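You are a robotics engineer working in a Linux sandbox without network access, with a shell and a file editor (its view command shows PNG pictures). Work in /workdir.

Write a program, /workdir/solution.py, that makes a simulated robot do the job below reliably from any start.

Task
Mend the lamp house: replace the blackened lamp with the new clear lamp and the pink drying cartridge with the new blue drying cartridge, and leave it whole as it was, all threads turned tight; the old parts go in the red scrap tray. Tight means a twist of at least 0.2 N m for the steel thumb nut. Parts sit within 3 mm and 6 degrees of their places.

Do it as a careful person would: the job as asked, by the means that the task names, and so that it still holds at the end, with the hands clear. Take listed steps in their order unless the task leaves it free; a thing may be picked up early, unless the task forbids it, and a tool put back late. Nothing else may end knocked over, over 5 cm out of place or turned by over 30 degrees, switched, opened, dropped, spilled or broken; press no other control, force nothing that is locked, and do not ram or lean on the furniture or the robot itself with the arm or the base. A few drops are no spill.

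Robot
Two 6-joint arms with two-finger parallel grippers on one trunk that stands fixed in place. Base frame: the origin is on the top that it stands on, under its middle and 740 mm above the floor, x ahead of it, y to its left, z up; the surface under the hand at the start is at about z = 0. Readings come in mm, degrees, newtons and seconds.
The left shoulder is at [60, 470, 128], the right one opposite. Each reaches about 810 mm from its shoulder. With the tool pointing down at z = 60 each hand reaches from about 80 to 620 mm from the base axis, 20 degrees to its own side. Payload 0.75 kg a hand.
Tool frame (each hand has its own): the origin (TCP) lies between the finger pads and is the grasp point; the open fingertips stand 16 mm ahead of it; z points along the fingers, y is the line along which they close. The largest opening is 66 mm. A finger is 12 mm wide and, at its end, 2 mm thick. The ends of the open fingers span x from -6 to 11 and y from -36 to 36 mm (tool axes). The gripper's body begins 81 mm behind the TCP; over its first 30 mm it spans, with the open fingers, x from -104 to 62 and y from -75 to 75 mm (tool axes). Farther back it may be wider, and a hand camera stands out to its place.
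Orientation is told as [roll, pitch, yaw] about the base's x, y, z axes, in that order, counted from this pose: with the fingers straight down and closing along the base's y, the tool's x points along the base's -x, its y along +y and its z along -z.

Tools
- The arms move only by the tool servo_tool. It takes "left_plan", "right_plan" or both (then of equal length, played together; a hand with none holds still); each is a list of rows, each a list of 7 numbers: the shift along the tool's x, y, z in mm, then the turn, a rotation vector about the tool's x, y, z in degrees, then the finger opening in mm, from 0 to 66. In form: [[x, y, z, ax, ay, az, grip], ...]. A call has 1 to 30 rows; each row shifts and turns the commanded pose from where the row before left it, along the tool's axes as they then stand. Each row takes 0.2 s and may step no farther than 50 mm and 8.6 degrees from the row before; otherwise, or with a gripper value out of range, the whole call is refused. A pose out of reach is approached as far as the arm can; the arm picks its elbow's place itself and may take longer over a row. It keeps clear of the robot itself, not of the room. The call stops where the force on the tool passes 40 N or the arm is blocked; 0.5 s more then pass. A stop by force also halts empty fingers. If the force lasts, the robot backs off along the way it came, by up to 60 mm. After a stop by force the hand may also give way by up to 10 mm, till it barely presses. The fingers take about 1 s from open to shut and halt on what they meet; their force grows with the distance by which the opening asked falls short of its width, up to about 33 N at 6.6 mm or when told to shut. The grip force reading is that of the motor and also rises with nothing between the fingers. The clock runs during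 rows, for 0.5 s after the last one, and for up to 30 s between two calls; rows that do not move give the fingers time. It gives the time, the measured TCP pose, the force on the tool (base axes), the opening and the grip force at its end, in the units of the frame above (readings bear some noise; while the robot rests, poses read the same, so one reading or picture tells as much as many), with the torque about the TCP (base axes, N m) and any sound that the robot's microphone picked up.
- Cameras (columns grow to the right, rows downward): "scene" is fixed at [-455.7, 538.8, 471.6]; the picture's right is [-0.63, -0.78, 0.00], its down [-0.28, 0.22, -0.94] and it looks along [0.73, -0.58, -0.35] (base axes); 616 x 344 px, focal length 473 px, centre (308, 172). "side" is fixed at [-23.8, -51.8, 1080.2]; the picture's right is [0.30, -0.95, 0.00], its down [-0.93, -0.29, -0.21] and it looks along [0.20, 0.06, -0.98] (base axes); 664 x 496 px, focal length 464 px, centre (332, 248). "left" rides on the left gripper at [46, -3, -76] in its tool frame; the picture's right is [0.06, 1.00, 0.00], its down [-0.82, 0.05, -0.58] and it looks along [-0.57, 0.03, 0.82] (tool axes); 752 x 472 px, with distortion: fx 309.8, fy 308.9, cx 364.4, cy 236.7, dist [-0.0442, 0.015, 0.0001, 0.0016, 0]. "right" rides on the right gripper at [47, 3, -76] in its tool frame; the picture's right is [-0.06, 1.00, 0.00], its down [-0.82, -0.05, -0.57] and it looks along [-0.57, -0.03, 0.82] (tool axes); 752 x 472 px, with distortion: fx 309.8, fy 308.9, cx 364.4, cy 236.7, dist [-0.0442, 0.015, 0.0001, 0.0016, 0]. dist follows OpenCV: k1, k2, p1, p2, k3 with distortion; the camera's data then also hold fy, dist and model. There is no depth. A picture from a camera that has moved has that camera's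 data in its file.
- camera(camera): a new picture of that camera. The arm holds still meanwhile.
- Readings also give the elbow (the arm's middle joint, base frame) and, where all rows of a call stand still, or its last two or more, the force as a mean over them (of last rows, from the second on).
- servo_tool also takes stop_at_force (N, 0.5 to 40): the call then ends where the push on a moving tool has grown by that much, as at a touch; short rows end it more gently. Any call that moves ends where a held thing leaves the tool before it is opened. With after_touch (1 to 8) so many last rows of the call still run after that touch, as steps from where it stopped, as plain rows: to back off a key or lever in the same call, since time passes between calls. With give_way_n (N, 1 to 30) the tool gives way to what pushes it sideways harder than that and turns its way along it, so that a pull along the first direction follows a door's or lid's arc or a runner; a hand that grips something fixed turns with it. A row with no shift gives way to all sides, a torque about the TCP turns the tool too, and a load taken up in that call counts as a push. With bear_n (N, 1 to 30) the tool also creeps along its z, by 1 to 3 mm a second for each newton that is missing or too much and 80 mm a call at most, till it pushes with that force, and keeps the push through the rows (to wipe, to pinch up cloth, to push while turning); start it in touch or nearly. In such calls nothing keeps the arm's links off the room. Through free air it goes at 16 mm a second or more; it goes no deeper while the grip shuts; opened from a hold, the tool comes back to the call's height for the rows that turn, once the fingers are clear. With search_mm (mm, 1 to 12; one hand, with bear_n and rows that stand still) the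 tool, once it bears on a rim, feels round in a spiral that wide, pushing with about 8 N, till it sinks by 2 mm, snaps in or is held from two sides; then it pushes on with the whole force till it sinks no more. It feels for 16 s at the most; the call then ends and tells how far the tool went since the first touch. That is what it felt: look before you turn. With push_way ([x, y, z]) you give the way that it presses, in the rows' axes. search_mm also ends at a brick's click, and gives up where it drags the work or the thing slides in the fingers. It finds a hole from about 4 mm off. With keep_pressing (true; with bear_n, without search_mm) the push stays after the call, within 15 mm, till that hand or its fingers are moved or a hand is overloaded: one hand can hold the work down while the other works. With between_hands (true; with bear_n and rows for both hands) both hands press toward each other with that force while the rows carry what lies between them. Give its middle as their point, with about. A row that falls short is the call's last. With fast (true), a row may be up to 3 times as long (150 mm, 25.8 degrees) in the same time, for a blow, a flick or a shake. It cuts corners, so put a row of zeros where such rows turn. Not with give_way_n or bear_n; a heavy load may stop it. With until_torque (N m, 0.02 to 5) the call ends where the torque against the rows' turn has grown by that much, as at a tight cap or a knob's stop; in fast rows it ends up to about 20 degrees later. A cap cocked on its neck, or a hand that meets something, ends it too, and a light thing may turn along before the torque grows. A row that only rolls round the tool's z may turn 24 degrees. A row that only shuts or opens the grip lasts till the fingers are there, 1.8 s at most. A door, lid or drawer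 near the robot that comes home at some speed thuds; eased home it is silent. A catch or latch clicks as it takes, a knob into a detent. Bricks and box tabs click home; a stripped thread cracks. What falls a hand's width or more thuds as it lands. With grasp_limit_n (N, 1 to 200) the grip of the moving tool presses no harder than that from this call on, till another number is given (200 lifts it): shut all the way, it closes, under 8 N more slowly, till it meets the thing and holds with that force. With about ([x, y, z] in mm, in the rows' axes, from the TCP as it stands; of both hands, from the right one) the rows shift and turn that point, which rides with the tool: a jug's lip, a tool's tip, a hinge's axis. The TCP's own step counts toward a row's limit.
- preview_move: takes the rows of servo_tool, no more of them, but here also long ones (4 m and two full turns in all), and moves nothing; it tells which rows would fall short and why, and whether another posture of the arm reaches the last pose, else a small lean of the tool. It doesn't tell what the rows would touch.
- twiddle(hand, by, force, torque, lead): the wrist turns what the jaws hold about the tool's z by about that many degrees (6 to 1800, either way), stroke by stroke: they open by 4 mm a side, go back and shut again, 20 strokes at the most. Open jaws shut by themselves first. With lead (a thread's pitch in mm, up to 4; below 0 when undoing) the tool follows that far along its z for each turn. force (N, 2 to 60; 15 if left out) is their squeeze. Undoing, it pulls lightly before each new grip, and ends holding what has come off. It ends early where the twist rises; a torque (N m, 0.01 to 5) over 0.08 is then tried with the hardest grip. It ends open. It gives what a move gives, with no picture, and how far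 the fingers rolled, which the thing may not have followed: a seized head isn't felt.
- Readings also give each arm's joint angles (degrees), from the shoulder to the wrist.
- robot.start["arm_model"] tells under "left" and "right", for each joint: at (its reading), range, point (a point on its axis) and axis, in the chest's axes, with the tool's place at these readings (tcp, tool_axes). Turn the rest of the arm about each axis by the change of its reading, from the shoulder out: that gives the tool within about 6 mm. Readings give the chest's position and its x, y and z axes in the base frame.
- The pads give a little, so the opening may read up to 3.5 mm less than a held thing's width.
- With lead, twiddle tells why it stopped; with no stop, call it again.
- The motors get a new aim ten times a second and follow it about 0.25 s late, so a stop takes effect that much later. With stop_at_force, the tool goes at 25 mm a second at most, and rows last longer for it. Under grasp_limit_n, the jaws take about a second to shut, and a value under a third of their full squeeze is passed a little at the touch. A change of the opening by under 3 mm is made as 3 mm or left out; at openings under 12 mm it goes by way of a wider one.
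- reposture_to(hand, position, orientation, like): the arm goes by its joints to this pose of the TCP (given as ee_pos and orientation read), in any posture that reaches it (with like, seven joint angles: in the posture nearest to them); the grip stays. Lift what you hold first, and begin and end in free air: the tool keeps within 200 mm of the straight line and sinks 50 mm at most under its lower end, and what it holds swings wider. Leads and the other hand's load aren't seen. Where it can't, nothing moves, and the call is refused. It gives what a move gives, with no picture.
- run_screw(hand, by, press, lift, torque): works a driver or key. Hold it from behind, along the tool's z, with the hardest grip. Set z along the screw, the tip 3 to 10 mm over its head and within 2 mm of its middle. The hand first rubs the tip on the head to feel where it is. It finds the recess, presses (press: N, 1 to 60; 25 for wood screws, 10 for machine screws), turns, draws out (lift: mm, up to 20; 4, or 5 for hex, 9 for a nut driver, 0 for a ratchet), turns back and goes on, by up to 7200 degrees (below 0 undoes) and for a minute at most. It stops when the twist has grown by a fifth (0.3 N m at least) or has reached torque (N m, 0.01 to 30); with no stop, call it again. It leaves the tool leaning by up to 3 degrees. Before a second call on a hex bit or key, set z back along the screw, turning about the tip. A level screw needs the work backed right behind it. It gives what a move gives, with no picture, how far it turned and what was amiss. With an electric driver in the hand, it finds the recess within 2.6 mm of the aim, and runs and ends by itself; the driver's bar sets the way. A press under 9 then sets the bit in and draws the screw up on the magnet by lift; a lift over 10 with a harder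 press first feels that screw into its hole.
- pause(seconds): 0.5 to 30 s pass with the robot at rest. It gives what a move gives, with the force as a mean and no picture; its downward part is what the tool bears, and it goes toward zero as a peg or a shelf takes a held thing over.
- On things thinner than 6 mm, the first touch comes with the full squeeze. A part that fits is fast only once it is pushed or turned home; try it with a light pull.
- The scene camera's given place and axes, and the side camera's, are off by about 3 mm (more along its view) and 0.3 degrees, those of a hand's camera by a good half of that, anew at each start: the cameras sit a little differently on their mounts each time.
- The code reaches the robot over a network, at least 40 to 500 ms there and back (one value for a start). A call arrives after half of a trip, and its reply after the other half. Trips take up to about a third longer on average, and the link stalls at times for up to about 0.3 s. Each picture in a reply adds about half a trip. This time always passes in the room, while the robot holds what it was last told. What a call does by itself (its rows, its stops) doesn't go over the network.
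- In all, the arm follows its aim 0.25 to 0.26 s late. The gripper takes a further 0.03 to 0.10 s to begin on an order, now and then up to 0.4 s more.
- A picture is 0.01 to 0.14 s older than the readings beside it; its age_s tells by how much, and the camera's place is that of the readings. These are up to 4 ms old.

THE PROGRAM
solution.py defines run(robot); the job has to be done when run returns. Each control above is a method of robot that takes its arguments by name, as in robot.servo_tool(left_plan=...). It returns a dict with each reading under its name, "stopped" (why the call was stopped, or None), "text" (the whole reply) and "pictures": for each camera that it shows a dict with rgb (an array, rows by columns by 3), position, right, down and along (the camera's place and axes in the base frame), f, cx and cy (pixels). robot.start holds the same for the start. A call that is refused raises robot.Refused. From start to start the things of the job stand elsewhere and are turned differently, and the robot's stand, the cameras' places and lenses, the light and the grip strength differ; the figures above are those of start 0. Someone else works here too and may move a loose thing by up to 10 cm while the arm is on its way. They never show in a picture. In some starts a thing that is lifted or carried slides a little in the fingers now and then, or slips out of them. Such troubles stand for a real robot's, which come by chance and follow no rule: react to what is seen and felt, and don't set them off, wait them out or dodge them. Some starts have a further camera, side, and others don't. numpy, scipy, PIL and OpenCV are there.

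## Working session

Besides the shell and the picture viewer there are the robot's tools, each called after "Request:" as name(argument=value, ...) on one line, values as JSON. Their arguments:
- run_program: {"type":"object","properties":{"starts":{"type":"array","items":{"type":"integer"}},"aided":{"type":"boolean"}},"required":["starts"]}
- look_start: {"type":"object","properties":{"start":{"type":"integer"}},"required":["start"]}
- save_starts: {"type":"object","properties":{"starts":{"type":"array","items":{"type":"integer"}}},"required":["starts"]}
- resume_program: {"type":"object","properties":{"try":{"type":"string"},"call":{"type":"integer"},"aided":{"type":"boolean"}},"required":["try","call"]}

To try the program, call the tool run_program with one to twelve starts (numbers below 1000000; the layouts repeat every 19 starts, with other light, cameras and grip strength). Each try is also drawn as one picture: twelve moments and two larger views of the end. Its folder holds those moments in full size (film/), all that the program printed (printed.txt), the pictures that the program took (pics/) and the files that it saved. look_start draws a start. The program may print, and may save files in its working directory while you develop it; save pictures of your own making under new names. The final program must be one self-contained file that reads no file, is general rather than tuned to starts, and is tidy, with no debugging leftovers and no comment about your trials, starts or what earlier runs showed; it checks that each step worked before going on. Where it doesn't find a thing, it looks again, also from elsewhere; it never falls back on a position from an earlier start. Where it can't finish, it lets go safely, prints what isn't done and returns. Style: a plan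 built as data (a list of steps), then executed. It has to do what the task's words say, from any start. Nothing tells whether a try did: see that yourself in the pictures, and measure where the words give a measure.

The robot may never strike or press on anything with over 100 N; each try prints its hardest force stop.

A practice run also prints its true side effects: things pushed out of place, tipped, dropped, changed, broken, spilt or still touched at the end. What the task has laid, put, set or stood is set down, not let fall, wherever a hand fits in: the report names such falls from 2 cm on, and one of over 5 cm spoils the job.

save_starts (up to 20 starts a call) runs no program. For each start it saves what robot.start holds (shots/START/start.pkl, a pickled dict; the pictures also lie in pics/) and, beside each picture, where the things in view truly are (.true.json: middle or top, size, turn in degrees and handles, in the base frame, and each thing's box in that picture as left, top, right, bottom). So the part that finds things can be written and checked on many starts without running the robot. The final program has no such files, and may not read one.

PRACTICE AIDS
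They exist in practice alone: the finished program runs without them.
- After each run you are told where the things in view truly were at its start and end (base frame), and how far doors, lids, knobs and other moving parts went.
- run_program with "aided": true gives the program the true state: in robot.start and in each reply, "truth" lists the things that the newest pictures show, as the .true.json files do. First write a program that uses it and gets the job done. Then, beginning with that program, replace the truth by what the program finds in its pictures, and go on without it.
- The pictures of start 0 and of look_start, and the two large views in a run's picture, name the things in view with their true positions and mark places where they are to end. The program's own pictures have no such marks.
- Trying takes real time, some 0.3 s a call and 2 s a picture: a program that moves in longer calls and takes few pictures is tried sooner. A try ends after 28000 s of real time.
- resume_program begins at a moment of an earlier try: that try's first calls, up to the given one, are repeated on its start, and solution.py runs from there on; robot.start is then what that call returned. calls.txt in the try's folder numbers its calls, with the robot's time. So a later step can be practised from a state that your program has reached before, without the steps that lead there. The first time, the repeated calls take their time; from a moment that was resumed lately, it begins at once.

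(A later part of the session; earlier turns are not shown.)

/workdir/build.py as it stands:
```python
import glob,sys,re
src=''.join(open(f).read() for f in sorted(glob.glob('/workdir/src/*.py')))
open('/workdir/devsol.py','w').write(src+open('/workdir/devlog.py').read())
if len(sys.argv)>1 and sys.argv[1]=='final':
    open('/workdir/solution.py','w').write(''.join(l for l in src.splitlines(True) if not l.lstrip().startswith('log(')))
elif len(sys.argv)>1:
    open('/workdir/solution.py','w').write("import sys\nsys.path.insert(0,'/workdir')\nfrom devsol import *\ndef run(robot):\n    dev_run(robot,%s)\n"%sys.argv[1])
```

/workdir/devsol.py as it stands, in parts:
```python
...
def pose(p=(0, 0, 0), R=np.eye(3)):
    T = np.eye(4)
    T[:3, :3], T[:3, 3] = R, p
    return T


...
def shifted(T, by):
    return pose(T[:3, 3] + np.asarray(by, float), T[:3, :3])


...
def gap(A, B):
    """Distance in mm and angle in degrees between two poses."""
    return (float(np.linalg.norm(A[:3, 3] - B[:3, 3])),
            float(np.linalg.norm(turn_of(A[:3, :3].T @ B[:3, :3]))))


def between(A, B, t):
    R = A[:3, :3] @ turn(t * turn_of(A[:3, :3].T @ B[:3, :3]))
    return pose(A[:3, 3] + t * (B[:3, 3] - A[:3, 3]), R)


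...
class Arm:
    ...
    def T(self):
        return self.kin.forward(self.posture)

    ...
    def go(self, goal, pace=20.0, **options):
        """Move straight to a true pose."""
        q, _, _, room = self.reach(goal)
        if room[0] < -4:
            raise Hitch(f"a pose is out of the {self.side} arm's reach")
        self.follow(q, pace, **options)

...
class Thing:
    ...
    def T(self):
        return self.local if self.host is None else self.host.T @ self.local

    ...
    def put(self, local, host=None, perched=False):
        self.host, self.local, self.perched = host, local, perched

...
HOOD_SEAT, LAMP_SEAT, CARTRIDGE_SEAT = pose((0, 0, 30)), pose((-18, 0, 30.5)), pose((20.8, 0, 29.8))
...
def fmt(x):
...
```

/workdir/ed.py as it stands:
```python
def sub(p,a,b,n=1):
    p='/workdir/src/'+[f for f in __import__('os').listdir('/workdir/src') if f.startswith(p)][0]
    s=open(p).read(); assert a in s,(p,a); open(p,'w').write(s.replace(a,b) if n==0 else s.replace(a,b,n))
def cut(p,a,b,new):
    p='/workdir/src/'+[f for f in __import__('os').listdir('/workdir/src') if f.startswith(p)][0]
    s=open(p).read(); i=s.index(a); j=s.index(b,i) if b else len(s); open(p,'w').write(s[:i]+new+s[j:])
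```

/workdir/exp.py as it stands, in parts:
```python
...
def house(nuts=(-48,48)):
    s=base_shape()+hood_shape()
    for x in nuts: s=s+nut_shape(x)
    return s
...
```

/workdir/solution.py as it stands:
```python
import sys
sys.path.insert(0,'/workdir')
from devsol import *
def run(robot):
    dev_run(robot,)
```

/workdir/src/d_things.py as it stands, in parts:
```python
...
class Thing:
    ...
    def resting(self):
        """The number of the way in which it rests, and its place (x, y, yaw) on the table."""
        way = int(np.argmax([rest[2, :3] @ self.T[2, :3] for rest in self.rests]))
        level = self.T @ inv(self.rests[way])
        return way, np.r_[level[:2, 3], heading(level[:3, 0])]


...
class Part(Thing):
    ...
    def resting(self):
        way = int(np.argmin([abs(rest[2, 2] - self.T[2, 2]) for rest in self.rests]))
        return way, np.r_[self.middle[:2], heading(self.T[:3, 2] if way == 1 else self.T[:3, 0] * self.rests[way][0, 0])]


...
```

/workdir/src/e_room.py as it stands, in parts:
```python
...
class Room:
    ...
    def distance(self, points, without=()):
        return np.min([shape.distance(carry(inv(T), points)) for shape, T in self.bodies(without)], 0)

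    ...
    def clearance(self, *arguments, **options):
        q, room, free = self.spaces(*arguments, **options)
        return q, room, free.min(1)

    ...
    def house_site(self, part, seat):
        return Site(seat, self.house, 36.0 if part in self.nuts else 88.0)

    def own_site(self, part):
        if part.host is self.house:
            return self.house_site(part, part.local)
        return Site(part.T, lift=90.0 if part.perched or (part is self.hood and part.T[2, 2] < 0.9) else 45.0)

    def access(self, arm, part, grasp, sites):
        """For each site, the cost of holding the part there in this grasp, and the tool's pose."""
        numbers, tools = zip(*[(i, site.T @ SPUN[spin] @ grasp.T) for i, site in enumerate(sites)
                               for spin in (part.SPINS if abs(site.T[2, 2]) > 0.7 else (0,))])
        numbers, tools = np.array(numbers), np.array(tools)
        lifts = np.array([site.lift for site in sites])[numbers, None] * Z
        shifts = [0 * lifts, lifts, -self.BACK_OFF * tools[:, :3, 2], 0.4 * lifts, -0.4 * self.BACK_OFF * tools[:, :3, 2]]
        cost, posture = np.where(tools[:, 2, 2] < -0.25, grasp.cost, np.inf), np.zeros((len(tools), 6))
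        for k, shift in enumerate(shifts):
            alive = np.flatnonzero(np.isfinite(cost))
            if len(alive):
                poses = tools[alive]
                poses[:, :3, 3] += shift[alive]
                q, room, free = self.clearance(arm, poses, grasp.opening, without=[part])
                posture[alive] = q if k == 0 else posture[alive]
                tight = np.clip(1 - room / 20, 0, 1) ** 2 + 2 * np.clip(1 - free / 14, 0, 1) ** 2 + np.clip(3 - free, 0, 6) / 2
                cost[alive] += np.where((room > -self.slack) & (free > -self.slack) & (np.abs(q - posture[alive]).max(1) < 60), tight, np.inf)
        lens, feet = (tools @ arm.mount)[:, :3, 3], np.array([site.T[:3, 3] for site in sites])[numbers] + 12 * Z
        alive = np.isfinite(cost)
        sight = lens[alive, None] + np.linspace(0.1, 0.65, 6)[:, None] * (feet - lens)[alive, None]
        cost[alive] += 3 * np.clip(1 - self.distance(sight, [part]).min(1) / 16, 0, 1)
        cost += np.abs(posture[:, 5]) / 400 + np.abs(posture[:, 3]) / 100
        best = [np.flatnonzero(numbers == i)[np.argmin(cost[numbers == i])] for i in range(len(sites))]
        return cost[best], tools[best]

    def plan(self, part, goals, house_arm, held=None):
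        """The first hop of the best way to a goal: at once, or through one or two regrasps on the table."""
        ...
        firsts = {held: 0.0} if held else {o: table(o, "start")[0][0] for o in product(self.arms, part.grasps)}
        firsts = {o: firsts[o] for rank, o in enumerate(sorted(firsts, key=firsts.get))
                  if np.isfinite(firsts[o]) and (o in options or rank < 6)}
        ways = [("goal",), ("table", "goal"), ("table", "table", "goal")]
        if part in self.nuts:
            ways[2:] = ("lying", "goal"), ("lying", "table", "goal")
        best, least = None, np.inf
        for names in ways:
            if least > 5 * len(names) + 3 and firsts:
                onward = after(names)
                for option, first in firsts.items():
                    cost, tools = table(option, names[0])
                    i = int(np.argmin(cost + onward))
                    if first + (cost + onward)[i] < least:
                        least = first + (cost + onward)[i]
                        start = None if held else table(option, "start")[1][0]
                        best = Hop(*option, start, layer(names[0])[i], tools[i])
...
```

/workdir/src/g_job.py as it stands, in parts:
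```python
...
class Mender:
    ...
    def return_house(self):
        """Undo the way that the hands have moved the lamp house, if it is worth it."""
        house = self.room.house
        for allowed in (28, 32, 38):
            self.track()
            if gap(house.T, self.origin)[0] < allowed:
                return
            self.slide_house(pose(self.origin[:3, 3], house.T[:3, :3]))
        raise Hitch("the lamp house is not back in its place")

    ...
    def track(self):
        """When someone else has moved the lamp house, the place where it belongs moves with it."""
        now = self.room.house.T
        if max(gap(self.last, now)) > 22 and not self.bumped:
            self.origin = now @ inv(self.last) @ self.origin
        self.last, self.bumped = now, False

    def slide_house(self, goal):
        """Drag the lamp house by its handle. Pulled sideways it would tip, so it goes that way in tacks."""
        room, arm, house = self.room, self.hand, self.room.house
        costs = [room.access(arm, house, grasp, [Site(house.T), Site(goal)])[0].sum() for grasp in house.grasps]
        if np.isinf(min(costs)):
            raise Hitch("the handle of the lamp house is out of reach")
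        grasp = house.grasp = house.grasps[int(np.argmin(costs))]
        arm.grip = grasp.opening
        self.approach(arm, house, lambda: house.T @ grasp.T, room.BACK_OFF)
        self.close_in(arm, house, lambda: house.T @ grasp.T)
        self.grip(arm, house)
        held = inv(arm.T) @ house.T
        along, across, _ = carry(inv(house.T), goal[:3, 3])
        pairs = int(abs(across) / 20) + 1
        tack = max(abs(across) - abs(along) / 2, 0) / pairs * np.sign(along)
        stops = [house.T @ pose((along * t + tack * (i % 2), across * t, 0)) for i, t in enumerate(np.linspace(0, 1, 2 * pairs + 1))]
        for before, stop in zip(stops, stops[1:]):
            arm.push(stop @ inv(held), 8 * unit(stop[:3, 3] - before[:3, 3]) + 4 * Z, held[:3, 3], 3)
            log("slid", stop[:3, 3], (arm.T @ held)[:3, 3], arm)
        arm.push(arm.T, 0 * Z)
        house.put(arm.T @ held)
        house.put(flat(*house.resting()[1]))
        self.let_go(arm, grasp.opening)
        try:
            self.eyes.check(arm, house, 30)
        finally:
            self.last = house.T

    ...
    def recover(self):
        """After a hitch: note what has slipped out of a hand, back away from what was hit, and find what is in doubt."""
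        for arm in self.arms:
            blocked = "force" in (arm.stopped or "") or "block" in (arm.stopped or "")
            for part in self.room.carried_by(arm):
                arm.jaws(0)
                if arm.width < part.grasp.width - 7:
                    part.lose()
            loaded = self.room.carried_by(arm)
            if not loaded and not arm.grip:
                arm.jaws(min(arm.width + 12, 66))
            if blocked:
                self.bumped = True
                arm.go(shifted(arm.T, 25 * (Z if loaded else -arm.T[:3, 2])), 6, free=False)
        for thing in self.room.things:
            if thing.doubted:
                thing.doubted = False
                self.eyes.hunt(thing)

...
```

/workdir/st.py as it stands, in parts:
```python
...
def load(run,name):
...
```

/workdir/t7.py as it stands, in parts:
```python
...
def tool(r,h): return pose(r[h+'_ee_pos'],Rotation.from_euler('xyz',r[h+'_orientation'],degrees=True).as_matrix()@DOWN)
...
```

View /workdir/v/b.png

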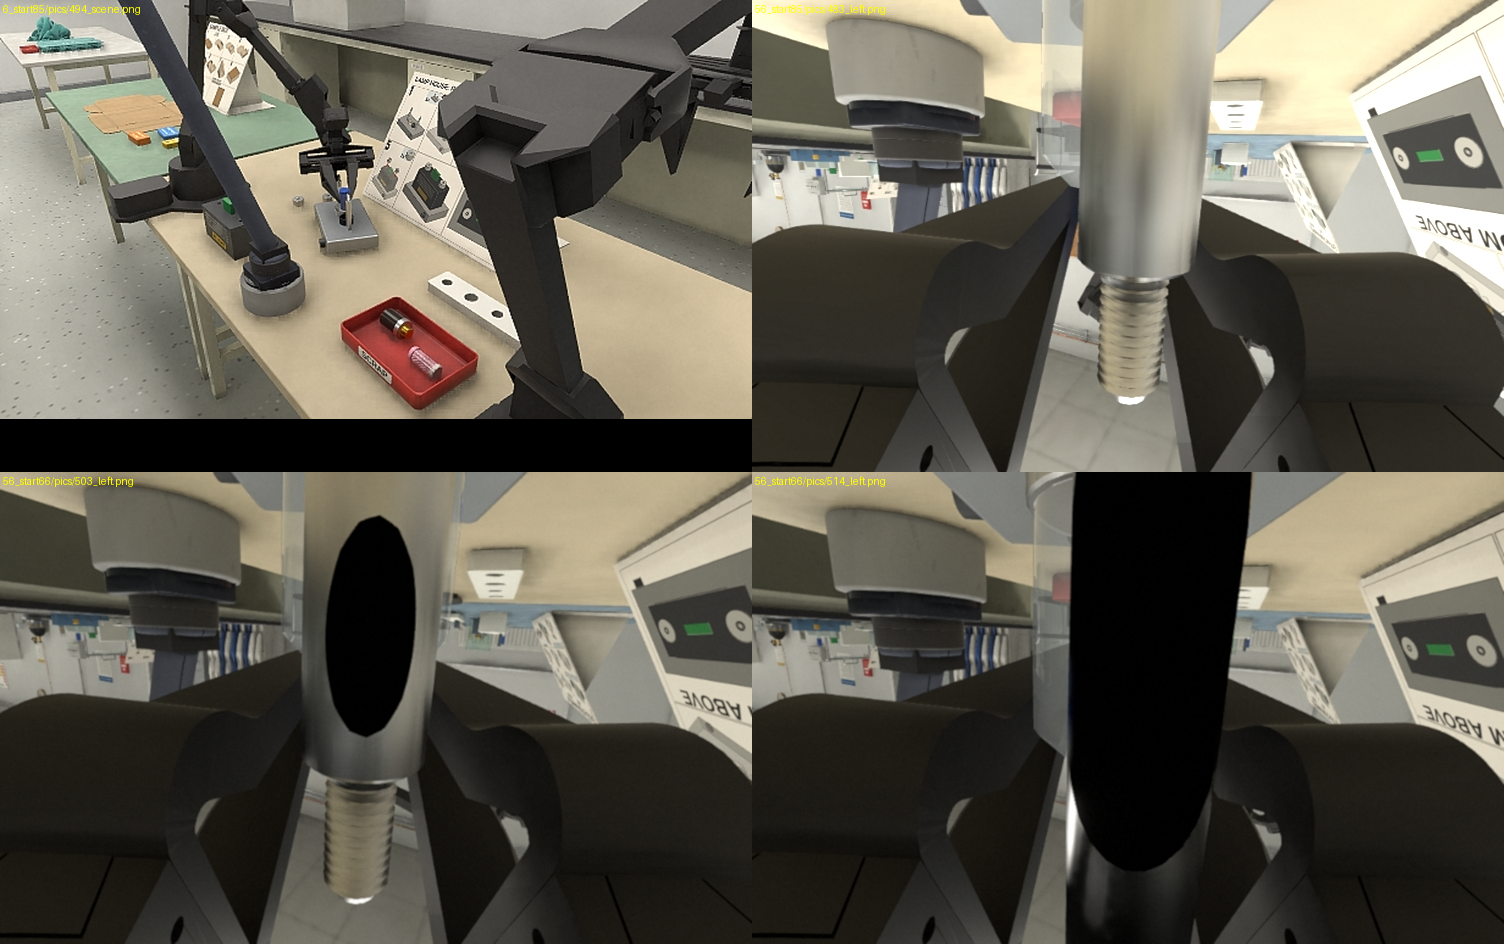

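```bash
cd /workdir && cat t3.py all3.sh st.py; grep -h " plan " runs/055_*/log.txt runs/056_*/log.txt | grep -v "thumb\|hood" | awk '{print $3,$4,$6,$NF}' | sort | awk '{k=$1" "$2" "$3; a[k]=a[k]" "$4} END{for(k in a) print k, a[k]}' | sort
```

```text
# offline planner test
from devsol import *
import sys
def sim(s,echo=False):
    st=pickle.load(open(f'shots/{s}/start.pkl','rb'))
    class R: start=st
    m=Mender(R); room=m.room; LOG['echo']=echo
    for th,T in zip(room.things,pickle.load(open(f'v/lay{s}.pkl','rb'))): th.put(T)
    if s==11: room.new_cartridge.put(flat(222,245,-103)@room.new_cartridge.rests[1])
    for th in (room.new_lamp,room.new_cartridge):
        if th.resting()[0]==0: th.put(flat(*th.resting()[1])@th.rests[1])
    import dev; tr=dev.truths(s)
    for th,n in ((room.new_lamp,'clear lamp'),(room.new_cartridge,'blue drying cartridge'),(room.holder,'spares holder')):
        way,pl=th.resting()
        if n in tr:
            yaw=tr[n]['yaw']; pl[:2]=tr[n]['centre'][:2]; pl[2]=min((yaw+k*90 for k in range(-4,5)),key=lambda y:abs(y-pl[2])); th.put(flat(*pl)@th.rests[way])
    for a in m.arms: a.read=a.home
    out=[]; rows=[0]
    def travel(arm,T):
        for o in m.arms:
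            if o is not arm and gap(o.T,o.home)[0]>50: rows[0]+=len(room.route(o,o.home)); o.read=o.home
        rows[0]+=len(room.route(arm,T)); arm.read=T
    def pick(arm,part,grasp,tool):
        arm.grip=arm.width=grasp.opening; part.grasp=grasp
        travel(arm,tool@pose((0,0,-65))); lift=room.house_site(part,part.local).lift if part.host else 45
        if part in room.nuts and part.host:
            sw=m.sweep(part.T)
            if sw[1]-sw[0]<330: out.append(str(sw))
        arm.read=shifted(tool,Z*lift); part.put(inv(grasp.T),arm); part.floor=0
        out.append('%s%d%s'%(arm.side[0],round(np.degrees(np.arccos(-grasp.T[2,2]))),'*'*int(grasp.cost//3)+('u' if grasp.T[2,0]>.1 else '')))
    def place(arm,part,site,target):
        T=target@inv(part.local); travel(arm,shifted(T,Z*site.lift)); arm.read=T@pose((0,0,-65))
        if site.host: part.put(inv(site.host.T)@site.T,site.host)
        else: part.put(target); part.floor=site.floor
        if not site.host: out[-1]+='%s(%d,%d)'%('S' if target[2,2]>.7 else 'L',*target[:2,3]) if not site.floor else ('T' if target[2,2]<.7 else 'Ts')
    m.eyes.look_at=lambda *a:(None,None); m.pick,m.place,m.eyes.refresh,m.eyes.hunt=pick,place,lambda:0,lambda t:0; m.tighten=m.press_home=lambda p:0
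    t0=time.time(); m.hand=min(m.arms,key=lambda arm: np.linalg.norm(arm.kin.shoulder - room.house.middle)- 0.2 * np.linalg.norm(arm.kin.shoulder - room.tray.middle))
    if s==11: room.house.put(shifted(room.house.T,(-48,-48,0)))
    for k,(name,f,*a) in enumerate(m.steps()):
        if f in(m.set_aside,m.scrap,m.fit):
            try: f(*a); out.append('|')
            except Hitch as h: out.append('FAIL %s: %s'%(name,h)); break
    print(s,' '.join(out),'rows',rows[0],'%ds'%(time.time()-t0),flush=True)
for s in sys.argv[1].split(','): sim(int(s),len(sys.argv)>2)
(timeout 550 python3 t3.py 0,1,2,3,4,5,6,7,8,9 > v/o1.txt 2>&1 &) ; timeout 550 python3 t3.py 10,11,12,13,14,15,16,17,18 > v/o2.txt 2>&1; while pgrep -f "t3.py 0,1" >/dev/null; do sleep 2; done; cat v/o1.txt v/o2.txt
from devsol import *
import glob,sys
def load(run,name):
    f=sorted(glob.glob('/workdir/runs/%s*/state_*_%s.pkl'%(run,name)),key=lambda f:int(f.split('state_')[1].split('_')[0]))[-1]
    n,first,job=pickle.load(open(f,'rb'))
    class R: start = pickle.load(open('/workdir/shots/0/start.pkl', 'rb'))
    new = Mender(R)
    for a, b in [(job, new), (job.eyes, new.eyes), (job.room, new.room), *zip(job.arms, new.arms), *zip(job.room.things, new.room.things)]:
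        for k, v in b.__dict__.items():
            if k not in a.__dict__ or k in ('shape', 'grasps', 'patches', 'spots', 'fixed', 'rests', 'width') and not isinstance(a, Arm): setattr(a, k, v)
    LOG['echo']=True
    return job
blackened lamp g46  10.49 5.19 5.19 5.30 5.40 5.52 5.62 6.25 6.41 6.49 6.55 7.18 7.24 7.25 7.26 7.28 7.72
blackened lamp g55  16.81 17.00 5.91 5.93 6.35 7.22 7.51
blackened lamp g90  1.89 1.90
blue cartridge g115  18.94 19.15
blue cartridge g38  4.09 4.22 4.43 4.54 4.55 4.83 6.16 6.43 6.65 7.80 8.37
blue cartridge g46  11.38 4.90 7.78 8.05
blue cartridge g55  9.12 9.26
blue cartridge g66  10.06 10.09 10.68 11.68 11.79 11.98 12.41 12.43 14.41 16.41 18.41 20.41 22.41 24.41
blue cartridge g90  11.84 14.03 14.57 15.02 18.61 20.07 21.61 24.99
clear lamp g38  3.46 3.51 3.69 4.17 4.36 4.51 4.88
clear lamp g46  13.81 3.75 3.84 3.88 4.07 4.24 4.65 4.76 5.04 5.08 5.93 6.47 6.84 8.70
clear lamp g55  13.68 14.25 5.86
clear lamp g66  11.87 8.16 9.48
clear lamp g90  11.35 11.45 11.46 11.47 11.87 12.10 13.66 14.03 14.07 14.52 14.56 16.16 16.98 18.72 24.31
pink cartridge g46  10.74 7.41 7.66 8.17 8.34 8.75 8.75 8.90 9.43 9.82
pink cartridge g55  5.69 6.03 6.06 7.33 7.57 7.68 8.09 8.29 8.47 9.61 9.92
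pink cartridge g66  10.22 10.56 10.57 8.32 9.18 9.34
```

```bash
cd /workdir && python3 - <<'EOF'
s=open('t3.py').read()
s=s.replace("""    def pick(arm,part,grasp,tool):
""","""    def quality(arm,part,grasp,tool,foot):
        free=room.clearance(arm,[tool,shifted(tool,Z*25),tool@pose(-Z*26)],grasp.opening,without=[part])[2].min()
        lens=(tool@arm.mount)[:3,3]; line=lens+np.linspace(0.03,0.7,24)[:,None]*(foot+12*Z-lens)
        return '<f%.0f s%.0f>'%(free,room.distance(line,[part]).min())
    def pick(arm,part,grasp,tool):
        qq=quality(arm,part,grasp,tool,part.T[:3,3]) if part.host and not part.stands else ''
""")
s=s.replace("""('u' if grasp.T[2,0]>.1 else '')))""","""('u' if grasp.T[2,0]>.1 else ''))+qq)""")
s=s.replace("""        if site.host: part.put(""","""        if site.host and not part.stands: out[-1]+=quality(arm,part,part.grasp,T,site.T[:3,3])
        if site.host: part.put(""")
s=s.replace("if f in(m.set_aside,m.scrap,m.fit):","if f in(m.set_aside,m.scrap,m.fit) and k<13:")
open('t3.py','w').write(s)
EOF
time bash all3.sh | cut -d'|' -f4- 
```

```text
 r46<f7 s2>T | r66**L(196,-144) l38u<f14 s18> | l55u<f3 s4>T | r90L(168,-50) l38u<f9 s13> | rows 499 24s
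 r55<f6 s4>T | l38u<f14 s18> | l55u<f0 s26>T | r115*L(159,-72) l38u<f9 s14> | rows 433 19s
 r46<f7 s4>T | r46u<f7 s13> | l55u<f8 s-1>T | l46u<f8 s6> | rows 390 13s
 r46u<f14 s11>T | r90L(62,-90) r38u<f14 s18> | r46u<f1 s13>T | r90L(66,-90) r38u<f2 s18> | rows 474 21s
 r46u<f12 s11>T | l55u<f2 s14> | r46u<f1 s13>T | r55u<f0 s6> | rows 406 14s
 r46<f14 s-3>T | r90L(226,-84) l46u<f4 s19> | l55u<f8 s-2>T | r66<f0 s15> | rows 396 19s
 l46u<f4 s19>T | l90uL(-65,166) l38u<f8 s24> | l55<f8 s-3>T | r66u<f1 s26> | rows 392 16s
 r46u<f13 s11>T | l132*L(-180,208) r46u<f13 s11> | l46<f3 s2>T | l46<f3 s2> | rows 503 21s
 r46u<f14 s11>T | l90L(264,44) l38u<f14 s18> | r46u<f1 s13>T | l38u<f9 s14> | rows 465 19s
 r46<f7 s4>T | l90L(125,-15) r38u<f14 s18> | l55u<f8 s-1>T | l66<f8 s-3> | rows 411 16s
 r46<f7 s2>T | r90uL(65,-104) l38u<f7 s18> | l55u<f0 s26>T | l66u<f1 s26> | rows 393 17s
 r55u<f6 s8>L(360,88) l90T | l90L(474,74) r46u<f7 s13> | l66<f3 s3>T | l66u<f1 s1> | rows 504 26s
 r46<f7 s4>T | r46u<f7 s12> | l55u<f8 s-1>T | r90L(129,-72) l38u<f9 s13> | rows 429 18s
 r46u<f14 s11>T | r90L(24,-106) r38u<f14 s18> | r46u<f1 s12>T | r90*L(300,-126) r38u<f2 s18> | rows 448 19s
 l55u<f14 s3>T | l46u<f14 s11> | l38u<f9 s14>L(96,30) r55T | l90L(129,-72) l38u<f9 s14> | rows 454 23s
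 r46u<f14 s11>T | r90L(344,-144) r38u<f14 s18> | r46u<f1 s13>T | r90L(288,-69) r38u<f2 s18> | rows 456 20s
 r55<f6 s2>T | r66u<f1 s5> | r46u<f1 s13>T | l90L(144,210) l46<f3 s2> | rows 406 17s
 r46<f7 s4>T | r46<f7 s4> | l55<f3 s2>T | r46L(270,-204) l46<f8 s-4> | rows 473 15s
 r55<f6 s4>T | r55<f6 s4> | l55u<f8 s-1>T | l90L(99,-72) l38u<f9 s13> | rows 364 18s
real	3m8.414s
user	2m52.915s
sys	0m4.391s
```

```bash
cd /workdir && cat > e1.py <<'EOF'
from ed import *
sub('g', '''                arm.go(shifted(arm.T, 25 * (Z if loaded else -arm.T[:3, 2])), 6, free=False)
''', '''                arm.go(shifted(arm.T, 25 * (Z if loaded else -arm.T[:3, 2])), 6, free=False)
                arm.aim = arm.read
''')
sub('e', '''        sight = lens[alive, None] + np.linspace(0.1, 0.65, 6)[:, None] * (feet - lens)[alive, None]
        cost[alive] += 3 * np.clip(1 - self.distance(sight, [part]).min(1) / 16, 0, 1)
''', '''        sight = lens[alive, None] + np.linspace(0.05, 0.65, 13)[:, None] * (feet - lens)[alive, None]
        hidden = np.clip(1 - self.distance(sight, [part]).min(1) / 16, 0, 1)
        cost[alive] += 3 * hidden + 8 * hidden ** 2 * (sites[0].host is not None and part.host is not self.house)
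''')
sub('g', '''        for allowed in (28, 32, 38):
            self.track()
            if gap(house.T, self.origin)[0] < allowed:
                return
            self.slide_house(pose(self.origin[:3, 3], house.T[:3, :3]))
''', '''        for allowed in ((28, 12), (32, 20), (38, 25)):
            self.track()
            if np.less(gap(house.T, self.origin), allowed).all():
                return
            self.slide_house(self.origin)
''')
sub('g', '''        """Drag the lamp house by its handle. Pulled sideways it would tip, so it goes that way in tacks."""''',
 '''        """Drag the lamp house by its handle. It yields only lengthwise, so it goes sideways or round in tacks."""''')
sub('g', '''        pairs = int(abs(across) / 20) + 1
        tack = max(abs(across) - abs(along) / 2, 0) / pairs * np.sign(along)
        stops = [house.T @ pose((along * t + tack * (i % 2), across * t, 0)) for i, t in enumerate(np.linspace(0, 1, 2 * pairs + 1))]
''', '''        detour = abs(across) + 2 * gap(house.T, goal)[1]
        pairs = int(detour / 20) + 1
        tack = max(detour - abs(along) / 2, 0) / pairs * np.sign(along)
        stops = [between(house.T, goal, t) @ pose(X * tack * (i % 2)) for i, t in enumerate(np.linspace(0, 1, 2 * pairs + 1))]
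''')
EOF
python3 e1.py && ls runs/056_start87/*step16* && python3 build.py "state='$(ls /workdir/runs/056_start87/*step16*)'" && sed -n '/STEP 16/,$p' runs/056_start87/log.txt | cut -c1-170; (bash all3.sh | cut -d'|' -f4- )
```

```text
runs/056_start87/state_837_step16.pkl
[837|881] STEP 16 put the lamp house back cpu 141 wall 1660
[840|888] refit lamp house fit 0.90/385 [ 0.8  0.5 -0.3] [-0.1 -0.1 -0. ] @[ 399.  -102.5   -0.3]
[840|888] approach 45.88 35.00
[845|893] refit lamp house fit 0.79/315 [ 0.3 -0.1 -0.1] [-0.1 -0.2  0.1] @[ 399.2 -102.2   -0.1]
[851|899] refit lamp house fit 0.71/208 [-0.3 -0.4  0.1] [-0.4 -0.2  0. ] @[ 399.5 -102.7    0.1]
[851|899] miss [-0.7  0.7  1.2]
[852|899] grip lamp house 9.50
[853|899] slid [412.3 -91.3   0.2] [411.8 -94.    0.3] p[409.3 -94.8 118.5] w9.5 F[-14.6 -13.9  -4.7] M[-0.27, 0.25, 0.03] 
[854|899] slid [420.1 -92.7   0.2] [418.7 -93.7   0.8] p[415.6 -93.8 119. ] w9.5 F[-19.4  -8.   -1.9] M[0.29, 0.3, -0.02] 
[855|899] slid [432.9 -81.3   0.3] [435.  -83.8   0.7] p[432.3 -85.1 118.9] w9.5 F[-18.3 -16.5  -5.5] M[-0.29, 0.05, 0.13] 
[856|899] slid [440.7 -82.7   0.4] [440.  -86.    1.2] p[437.  -85.4 119.4] w9.5 F[-21.5 -11.9  -3.1] M[0.25, 0.2, 0.02] 
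[857|899] slid [453.5 -71.3   0.4] [457.4 -74.6   1. ] p[454.2 -75.6 119.2] w9.5 F[-18.6 -19.5  -6.7] M[0.06, -0.16, 0.11] 
[858|899] slid [461.2 -72.7   0.5] [460.1 -77.8   1.7] p[457.5 -76.8 119.8] w9.5 F[-23.4 -12.7  -2.4] M[0.38, 0.26, 0.11] 
[862|911] refit lamp house fit 0.90/387 [ 1.7  2.  -0.4] [-0.2 -0.2  0.4] @[458.  -75.1  -0.4]
[862|911] STEP 17 take the hands clear cpu 143 wall 1733
 r46<f7 s2>T | r66**L(196,-144) l38u<f14 s18> | l55u<f3 s4>T | r90L(168,-50) l38u<f9 s13> | rows 499 22s
 r55<f6 s4>T | l38u<f14 s18> | l55u<f0 s26>T | r115*L(159,-72) l38u<f9 s14> | rows 433 17s
 r46<f7 s4>T | r46u<f7 s13> | l55u<f8 s-1>T | l46u<f8 s6> | rows 390 11s
 r46u<f14 s11>T | r90L(62,-90) r38u<f14 s18> | r46u<f1 s13>T | r90L(66,-90) r38u<f2 s18> | rows 471 18s
 r46u<f12 s11>T | l55u<f2 s14> | r46u<f1 s13>T | l90L(144,180) l38u<f9 s14> | rows 533 16s
 r46<f14 s-3>T | r90L(226,-84) l46u<f4 s19> | l55u<f8 s-2>T | r66<f0 s15> | rows 396 16s
 l46u<f4 s19>T | l90uL(-65,166) l38u<f8 s24> | l55<f8 s-3>T | r66u<f1 s26> | rows 392 14s
 r46u<f13 s11>T | l115*uL(-150,58) r38u<f14 s18> | l46<f3 s2>T | l38u<f3 s15> | rows 553 17s
 r46u<f14 s11>T | l90L(264,44) l38u<f14 s18> | r46u<f1 s13>T | l38u<f9 s14> | rows 460 18s
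 r46<f7 s4>T | l90L(125,-15) r38u<f14 s18> | l55u<f8 s-1>T | l66<f8 s-3> | rows 411 16s
 r46<f7 s2>T | r90uL(65,-104) l38u<f7 s18> | l55u<f0 s26>T | l66u<f1 s26> | rows 393 16s
 r55u<f6 s8>L(360,88) l90T | l90L(474,74) r46u<f7 s13> | l66<f3 s3>T | l90L(402,80) r55u<f0 s25> | rows 550 24s
 r46<f7 s4>T | r46u<f7 s12> | l55u<f8 s-1>T | r90L(129,-72) l38u<f9 s13> | rows 429 15s
 r46u<f14 s11>T | r90L(24,-106) r38u<f14 s18> | r46u<f1 s12>T | r90*L(300,-126) r38u<f2 s18> | rows 448 16s
 l55u<f14 s3>T | l46u<f4 s19> | l38u<f9 s14>L(96,30) r55T | l90L(129,-72) l38u<f9 s14> | rows 430 20s
 r46u<f14 s11>T | r90L(344,-144) r38u<f14 s18> | r46u<f1 s13>T | r90L(288,-69) r38u<f2 s18> | rows 456 18s
 r55<f6 s2>T | r90L(238,-90) r46u<f7 s13> | r46u<f1 s13>T | l90L(140,198) l38u<f3 s15> | rows 481 17s
 r46<f7 s4>T | r46u<f7 s13> | l55<f3 s2>T | r46L(270,-234) l38u<f7 s13> | rows 477 14s
 r55<f6 s4>T | r46u<f7 s11> | l55u<f8 s-1>T | l90L(99,-72) l38u<f9 s13> | rows 378 16s
```

```bash
cd /workdir && python3 t3.py 9 e 2>&1 | grep -v route | cut -c1-200 | tail -8; cat > t15.py <<'EOF'
from st import *
job=load('056_start85','step12'); room=job.room; part=room.new_cartridge
print(part.T[:3,3], part.resting())
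site=room.house_site(part,CARTRIDGE_SEAT); own=room.own_site(part)
for arm in job.arms:
    for g in part.grasps:
        a=room.access(arm,part,g,[own])[0][0]; b=room.access(arm,part,g,[site])[0][0] if g.cost<3 else np.inf
        if np.isfinite(a) and a<12 or np.isfinite(b): print(arm.side, round(np.degrees(np.arccos(-g.T[2,2]))), 'u' if g.T[2,0]>.1 else '', g.cost, 'start %.1f goal %.1f'%(a,b))
print(fmt(room.plan(part,[site],job.hand)))
EOF
python3 t15.py
```

```text
 plan thumb nut left g0 c0.0->[150. 270.   0.] 3.37
 plan hood left g0 c0.0->[ 30. 210.   0.] 2.49
 plan blackened lamp right g46 c0.0->[  80. -304.   19.]T 5.94
 plan clear lamp left g90 c0.6->[126. -16.  14.] 11.40
 plan clear lamp right g38 c0.9->[208.  96.  30.]H 4.27
 plan pink cartridge left g55 c1.0->[  79. -228.   14.]T 7.42
 plan blue cartridge left g66 c0.6->[223. 131.  30.]H 12.46
9 l0S(240,270) | l0S(150,270) | l0S(30,210) | r46<f7 s4>T | l90L(125,-15) r38u<f14 s18> | l55u<f8 s-1>T | l66<f8 s-3> | rows 411 16s
[270.  -69.6   7.4] (1, array([273.7, -45.9,  81.2]))
left 38 u 0.8999999999999999 start inf goal 3.7
left 38  0.2 start inf goal 12.2
left 46 u 0.7 start 6.1 goal 7.4
left 46  0.0 start inf goal 11.7
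left 55 u 1.0 start 2.9 goal 12.3
left 55  0.3 start 4.0 goal 13.2
left 66 u 1.2999999999999998 start 1.7 goal inf
left 66 u 4.3 start 4.7 goal inf
left 66 u 4.3 start 4.8 goal inf
left 66  0.6 start 1.3 goal 18.4
left 66  3.6 start 4.2 goal inf
left 66  3.6 start 4.7 goal inf
left 90 u 1.2999999999999998 start 1.6 goal inf
left 90 u 4.3 start 4.8 goal inf
left 90 u 4.3 start 4.5 goal inf
left 90 u 7.3 start 7.8 goal inf
left 90  0.6 start 1.1 goal inf
left 90  3.6 start 4.2 goal inf
left 90  3.6 start 4.1 goal inf
left 90  6.6 start 8.6 goal inf
left 90  4.0 start 4.4 goal inf
left 90  5.0 start 5.7 goal inf
left 90  4.0 start 4.3 goal inf
left 90  5.0 start 5.6 goal inf
right 38 u 0.8999999999999999 start inf goal 4.0
right 38  0.2 start inf goal 11.0
right 46 u 0.7 start inf goal 9.2
right 46  0.0 start inf goal 10.3
right 55 u 1.0 start inf goal 14.1
right 55  0.3 start inf goal 10.9
right 66 u 1.2999999999999998 start 3.4 goal inf
right 66 u 4.3 start 6.1 goal inf
right 66  3.6 start 4.2 goal inf
right 90 u 1.2999999999999998 start 2.5 goal inf
right 90 u 4.3 start 5.4 goal inf
right 90 u 4.3 start 5.5 goal inf
right 90  0.6 start 0.8 goal inf
right 90  3.6 start 3.8 goal inf
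right 90  3.6 start 3.8 goal inf
right 90  6.6 start 7.0 goal inf
right 115 u 3.7 start 4.5 goal inf
right 115 u 6.7 start 7.6 goal inf
right 115 u 6.7 start 7.5 goal inf
right 115  3.0 start 3.5 goal inf
right 115  6.0 start 6.6 goal inf
right 115  6.0 start 6.4 goal inf
right 132  3.0 start 7.7 goal inf
right 132  6.0 start 10.7 goal inf
right 132  6.0 start 10.6 goal inf
right 90  4.0 start 4.3 goal inf
right 90  5.0 start 5.7 goal inf
right 90  4.0 start 4.2 goal inf
right 90  5.0 start 5.7 goal inf
 plan blue cartridge left g46 c0.7->[211.  91.  32.]H 13.49
left g46 c0.7->[211.  91.  32.]H
```

```bash
cd /workdir && python3 - <<'EOF'
from ed import *
sub('e','if least > 5 * len(names) + 3 and firsts:','if least > 7 * len(names) - 3 and firsts:')
EOF
python3 build.py "state='$(ls /workdir/runs/056_start87/*step16*)'"; cat solution.py
```

```text
import sys
sys.path.insert(0,'/workdir')
from devsol import *
def run(robot):
    dev_run(robot,state='/workdir/runs/056_start87/state_837_step16.pkl')
```

Request:
resume_program(try="runs/056_start87", call=837, aided=true)

```text
start 87: the program ran to its end; ended at 1571 s after 26 calls; force stops 0; side effects: none; picture: runs/057_start87/film.png
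truly, at the start (base frame, mm): lamp house base middle [459.0, -74.0, 52.0], turned 55.0 degrees; lamp hood middle [455.0, -71.0, 75.0], turned 55.0 degrees; blue drying cartridge middle [222.0, 245.0, 10.0], turned -104.0 degrees; clear lamp middle [424.0, 88.0, 14.0], turned 28.0 degrees; steel thumb nut middle [427.0, -111.0, 104.0], turned 55.0 degrees; steel thumb nut middle [483.0, -32.0, 104.0], turned 55.0 degrees; lamp scrap top [470.0, 240.0, 4.0], turned 90.0 degrees; leaflet middle [186.0, -118.0, 133.0], turned 86.0 degrees; spares holder middle [320.0, 240.0, 10.0], turned 90.0 degrees; red scrap tray middle [470.0, 240.0, 15.0], turned 90.0 degrees
truly, at the end (base frame, mm): lamp house base middle [454.0, -66.0, 52.0], turned 57.0 degrees; lamp hood middle [450.0, -63.0, 75.0], turned 57.0 degrees; blue drying cartridge middle [462.0, -46.0, 54.0], turned 85.0 degrees; clear lamp middle [441.0, -77.0, 59.0], turned -119.0 degrees; steel thumb nut middle [424.0, -103.0, 104.0], turned 75.0 degrees; steel thumb nut middle [476.0, -23.0, 104.0], turned 170.0 degrees; blackened lamp middle [470.0, 203.0, 18.0], turned -122.0 degrees; pink drying cartridge middle [453.0, 277.0, 14.0], turned 29.0 degrees; lamp scrap top [470.0, 240.0, 4.0], turned 90.0 degrees; spares holder middle [320.0, 240.0, 10.0], turned 90.0 degrees; leaflet middle [186.0, -118.0, 133.0], turned 86.0 degrees; red scrap tray middle [470.0, 240.0, 15.0], turned 90.0 degrees
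DONE
calls 863 wall 104 cpu 3
```

```bash
cd /workdir && python3 build.py "stop=13,state='$(ls /workdir/runs/056_start85/*step12*)'"; cat solution.py | tail -1
```

```text
    dev_run(robot,stop=13,state='/workdir/runs/056_start85/state_417_step12.pkl')
```

Request:
resume_program(try="runs/056_start85", call=417, aided=true)

```text
start 85: the program ran to its end; ended at 1046 s after 89 calls; force stops 0; side effects: none; picture: runs/058_start85/film.png
truly, at the start (base frame, mm): lamp house base middle [212.0, 113.0, 52.0], turned -113.0 degrees; lamp hood middle [217.0, 111.0, 75.0], turned -113.0 degrees; blue drying cartridge middle [270.0, -38.0, 10.0], turned -99.0 degrees; clear lamp middle [149.0, -28.0, 14.0], turned 108.0 degrees; steel thumb nut middle [235.0, 155.0, 104.0], turned -113.0 degrees; steel thumb nut middle [198.0, 67.0, 104.0], turned -113.0 degrees; lamp scrap top [80.0, -240.0, 4.0], turned -90.0 degrees; leaflet middle [435.0, 13.0, 133.0], turned -92.0 degrees; spares holder middle [230.0, -240.0, 10.0], turned -90.0 degrees; red scrap tray middle [80.0, -240.0, 15.0], turned -90.0 degrees
truly, at the end (base frame, mm): lamp house base middle [212.0, 113.0, 52.0], turned -114.0 degrees; lamp hood middle [23.0, 210.0, 45.0], turned -89.0 degrees; blue drying cartridge middle [207.0, 91.0, 54.0], turned -76.0 degrees; clear lamp middle [223.0, 126.0, 59.0], turned 77.0 degrees; steel thumb nut middle [264.0, 243.0, 9.0], turned -165.0 degrees; steel thumb nut middle [203.0, 272.0, 9.0], turned -118.0 degrees; blackened lamp middle [98.0, -191.0, 18.0], turned -179.0 degrees; pink drying cartridge middle [81.0, -269.0, 14.0], turned 0.0 degrees; lamp scrap top [79.0, -233.0, 4.0], turned -90.0 degrees; leaflet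 middle [435.0, 13.0, 133.0], turned -92.0 degrees; spares holder middle [230.0, -240.0, 10.0], turned -90.0 degrees; red scrap tray middle [79.0, -233.0, 15.0], turned -90.0 degrees
calls 506 wall 123 cpu 16
```

```bash
cd /workdir && cut -c1-180 runs/058_start85/log.txt
```

```text
[417|] STEP 12 fit the blue cartridge cpu 0 wall 0
[419|464] search blue cartridge 1 [265.5 -37.   90.1] 0.90
[422|467] refit blue cartridge fit 0.98/118 [-0.4 -1.9  5.1] [-0.3 -0.1  0. ] @[268.9 -64.3   9.5] T:err[ 2.7 -2.6 -0.6] tilt 90.1/90
[424|469] plan blue cartridge right g90 c0.6->[159. -72.  10.] 13.40
[426|471] refit blue cartridge fit 0.98/116 [0.3 0.2 0.1] [ 0.1 -0.2 -0. ] @[269.  -64.2  10.2] T:err[ 2.8 -2.5  0.1] tilt 90.2/90
[426|471] refit lamp house fit 0.85/40 [ -1.  -11.    1.2] [0.  0.1 0.8] @[209.5 116.    1.2]
[426|471] approach 32.53 12.65
[430|475] refit blue cartridge fit 0.91/106 [0.8 0.2 0. ] [ 0.1 -0.2 -0. ] @[269.3 -64.3  10.7] T:err[ 3.  -2.5  0.6] tilt 90.2/90
[432|477] refit blue cartridge fit 0.81/93 [ 0.6 -0.  -0.2] [ 0.  -0.2 -0. ] @[269.3 -64.4  10.5] T:err[ 3.  -2.7  0.5] tilt 90.2/90
[432|477] miss [ 0.5 -0.5 -0.5]
[433|477] grip blue cartridge 18.60
[435|480] in hand blue cartridge fit 0.84/79 [ 2.  -0.1 -0.4] [-0.3 -1.3  0. ] @[269.5 -66.5  50.9] T:err[ 3.3 -3.8  0.9] tilt 92.4/91
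[438|483] in hand blue cartridge fit 0.89/82 [ 0.5  0.  -0.2] [ 0.  -0.4 -0. ] @[159.7 -71.9  56.6] T:err[ 2.5 -1.9  1.6] tilt 90.1/88
[440|483] work 1.50 17.53 p[186.9 -56.6  34.9] w18.6 F[-0.5 -3.4  1. ] M[-0.12, 0.03, -0.01] 
[441|483] work 1.50 10.85 p[187.2 -56.   28.3] w18.6 F[-0.3  1.3  2.7] M[-0.09, 0.06, -0.01] 
[442|483] work 1.50 3.77 p[187.1 -56.4  21.3] w18.6 F[ 0.4 -0.5  1.8] M[-0.07, 0.09, 0.02] 
[443|483] work 1.50 2.42 p[187.4 -55.6  20. ] w18.6 F[0.4 0.6 7.9] M[-0.22, 0.21, -0.01] 
[444|483] work 1.50 2.27 p[187.5 -55.5  19.9] w18.6 F[0.1 0.3 9. ] M[-0.19, 0.22, 0.02] 
[445|483] work 3 1.97 p[187.5 -55.4  19.6] w18.6 F[-0.2 -0.1  9.1] M[-0.22, 0.18, 0.05] 
[445|483] set down blue cartridge 1.97 p[187.5 -55.4  19.6] w18.6 F[-0.2 -0.1  9.1] M[-0.22, 0.18, 0.05] 
[449|494] refit blue cartridge fit 0.97/114 [0.1 6.6 1.1] [ 0.3 -0.2 -0. ] @[163.5 -77.1  10. ] T:err[ 2.2 -1.9 -0.1] tilt 90.2/90
[451|496] plan blue cartridge left g38 c0.9->[211.  91.  32.]H 5.99
[454|496] short 8.42 [-1.6 -0.7  2.1]
[456|501] refit blue cartridge fit 0.81/84 [-0.9  0.2 -3.2] [-0.1  0.1  0. ] @[160.9 -78.9   9. ] T:err[-0.4 -3.8 -1. ] tilt 89.9/90
[456|501] approach 18.08 8.50
[461|506] refit blue cartridge fit 0.81/70 [-0.6 -0.4  1. ] [0.3 0.1 0. ] @[161.6 -78.    9.3] T:err[ 0.2 -2.8 -0.7] tilt 89.9/90
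[465|510] refit blue cartridge fit 0.96/55 [-0.7  0.9  0.5] [ 1.   0.2 -0. ] @[162.4 -78.6   9.2] T:err[ 0.8 -3.  -0.7] tilt 89.8/90
[465|510] miss [ 0.  -0.5  0.4]
[466|510] grip blue cartridge 18.30
[468|513] in hand blue cartridge fit 1.00/47 [ 1.  -0.   0.1] [-0.4 -1.5 -0. ] @[161.  -77.   50.3] T:err[ 1.8 -2.9 -0.3] tilt 91.5/90
[471|516] in hand blue cartridge fit 0.89/33 [-1.5 -0.1 -0. ] [-0.   1.8 -0. ] @[210.2  91.9 122.4] T:err[ 4.9 -0.8 -2.7] tilt 1.8/1
[471|516] refit lamp house fit 0.86/287 [ 0.3  2.4 -1.2] [-0.2  0.4  0.1] @[221.1 109.3  -1.2]
[473|518] in hand blue cartridge fit 1.00/39 [ 0.1 -0.2 -0. ] [-0.3 -0.2 -0. ] @[211.4  90.3  65.7] T:err[ 4.7 -1.6 -2.3] tilt 0.7/1
[473|518] refit lamp house fit 0.67/302 [ 0.4 -0.1 -0.9] [-0.2  0.5 -0.1] @[220.8 109.   -0.9]
[479|525] refit lamp house fit 0.79/361 [-0.3  0.2 -1. ] [-0.3  0.4 -0. ] @[221.1 109.2  -1. ]
[479|525] miss [ 0.5  0.2 -0.2]
[479|525] mark mount
[480|525] work 3 15.67 p[207.   82.3  77.4] w18.3 F[-0.9  3.   1. ] M[0.03, -0.01, -0.05] 
[481|525] work 3 13.48 p[207.5  81.6  75.2] w18.3 F[-0.3  3.   5.3] M[-0.04, 0.11, -0.04] 
[482|525] work 3 13.48 p[207.5  81.6  75.2] w18.3 F[-0.8 -2.8  9.9] M[0.12, 0.11, 0.03] 
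[483|525] work 8 10.37 p[208.1  82.1  72.1] w18.3 F[-0.2 -1.5  9.4] M[0.21, -0.05, 0.01] 
[484|525] work 8 10.37 p[208.1  82.1  72.1] w18.3 F[-1.2  0.3 15.5] M[0.18, 0.05, -0.03] 
[485|525] work 13 6.76 p[208.1  82.   68.5] w18.3 F[-0.2  0.3 16.4] M[0.24, -0.19, 0.04] 
[486|525] work 13 5.55 p[207.9  81.6  67.3] w18.3 F[-0.8 -2.  20.1] M[0.36, -0.12, 0.02] 
[487|525] work 13 5.35 p[207.9  81.6  67.1] w18.3 F[-0.6 -0.5 20.3] M[0.35, -0.12, -0.01] 
[488|525] work 18 2.14 p[208.1  81.7  63.8] w18.3 F[-0.5  4.6 23.2] M[0.1, -0.11, -0.06] 
[489|525] work 18 2.14 p[208.1  81.7  63.8] w18.3 F[ 1.  -1.2 26.5] M[0.38, 0.03, 0.04] 
[493|539] refit lamp house fit 0.69/333 [ 0.3 -0.3 -1.2] [-0.2 -0.2 -0.1] @[220.7 109.   -1.2]
[496|542] refit lamp house fit 0.76/460 [-0.1  0.4 -0.6] [-0.2  0.5  0.4] @[221.1 108.9  -0.6]
[499|545] refit lamp house fit 0.73/403 [ 0.1  0.2 -0.1] [-0.1  0.5  0.1] @[221.2 108.7  -0.1]
[499|545] miss [-0.3 -0.3 -0.3]
[500|545] work 4 11.73 p[215.6  89.1  97.3] w0.0 F[ 0.8 -0.7  1.6] M[0.03, -0.04, -0.08] 
[501|545] work 4 8.46 p[215.3  89.9  94.1] w0.0 F[ 0.8 -0.8 13.7] M[0.14, 0.04, -0.01] 
[502|545] work 4 8.39 p[215.3  90.   94. ] w0.0 F[ 0.2  3.  16.4] M[0.14, 0.09, -0.01] 
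[503|545] work 11 8.50 p[215.4  89.9  94.1] w0.0 F[-1.7  4.6 25.7] M[0.19, 0.11, -0.02] 
[504|545] work 17 8.50 p[215.4  90.   94.1] w0.0 F[-1.4  5.7 32. ] M[0.11, 0.04, 0.01] 
[506|545] pressed 0.50 0
```

```bash
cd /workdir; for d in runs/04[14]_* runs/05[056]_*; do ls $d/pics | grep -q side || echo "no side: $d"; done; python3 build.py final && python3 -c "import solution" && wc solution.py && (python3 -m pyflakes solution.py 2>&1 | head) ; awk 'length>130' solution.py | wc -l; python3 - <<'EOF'
import ast,collections
t=ast.parse(open('/workdir/solution.py').read())
for f in ast.walk(t):
    if isinstance(f,ast.FunctionDef):
        st={n.id for n in ast.walk(f) if isinstance(n,ast.Name) and isinstance(n.ctx,ast.Store)}|{a.arg for a in f.args.args}
        ld={n.id for n in ast.walk(f) if isinstance(n,ast.Name) and isinstance(n.ctx,ast.Load)}
        if st-ld-{'_','self'}: print(f.name, st-ld-{'_','self'})
used=collections.Counter([n.attr for n in ast.walk(t) if isinstance(n,ast.Attribute) and isinstance(n.ctx,ast.Load)]+[n.id for n in ast.walk(t) if isinstance(n,ast.Name) and isinstance(n.ctx,ast.Load)])
print([f.name for f in ast.walk(t) if isinstance(f,(ast.FunctionDef,ast.ClassDef)) and not used[f.name]])
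print({n.attr for n in ast.walk(t) if isinstance(n,ast.Attribute) and isinstance(n.ctx,ast.Store) and not used[n.attr]})
EOF
```

```text
  2152  13863 110245 solution.py
python3.13: No module named pyflakes
5
['__add__']
set()
```

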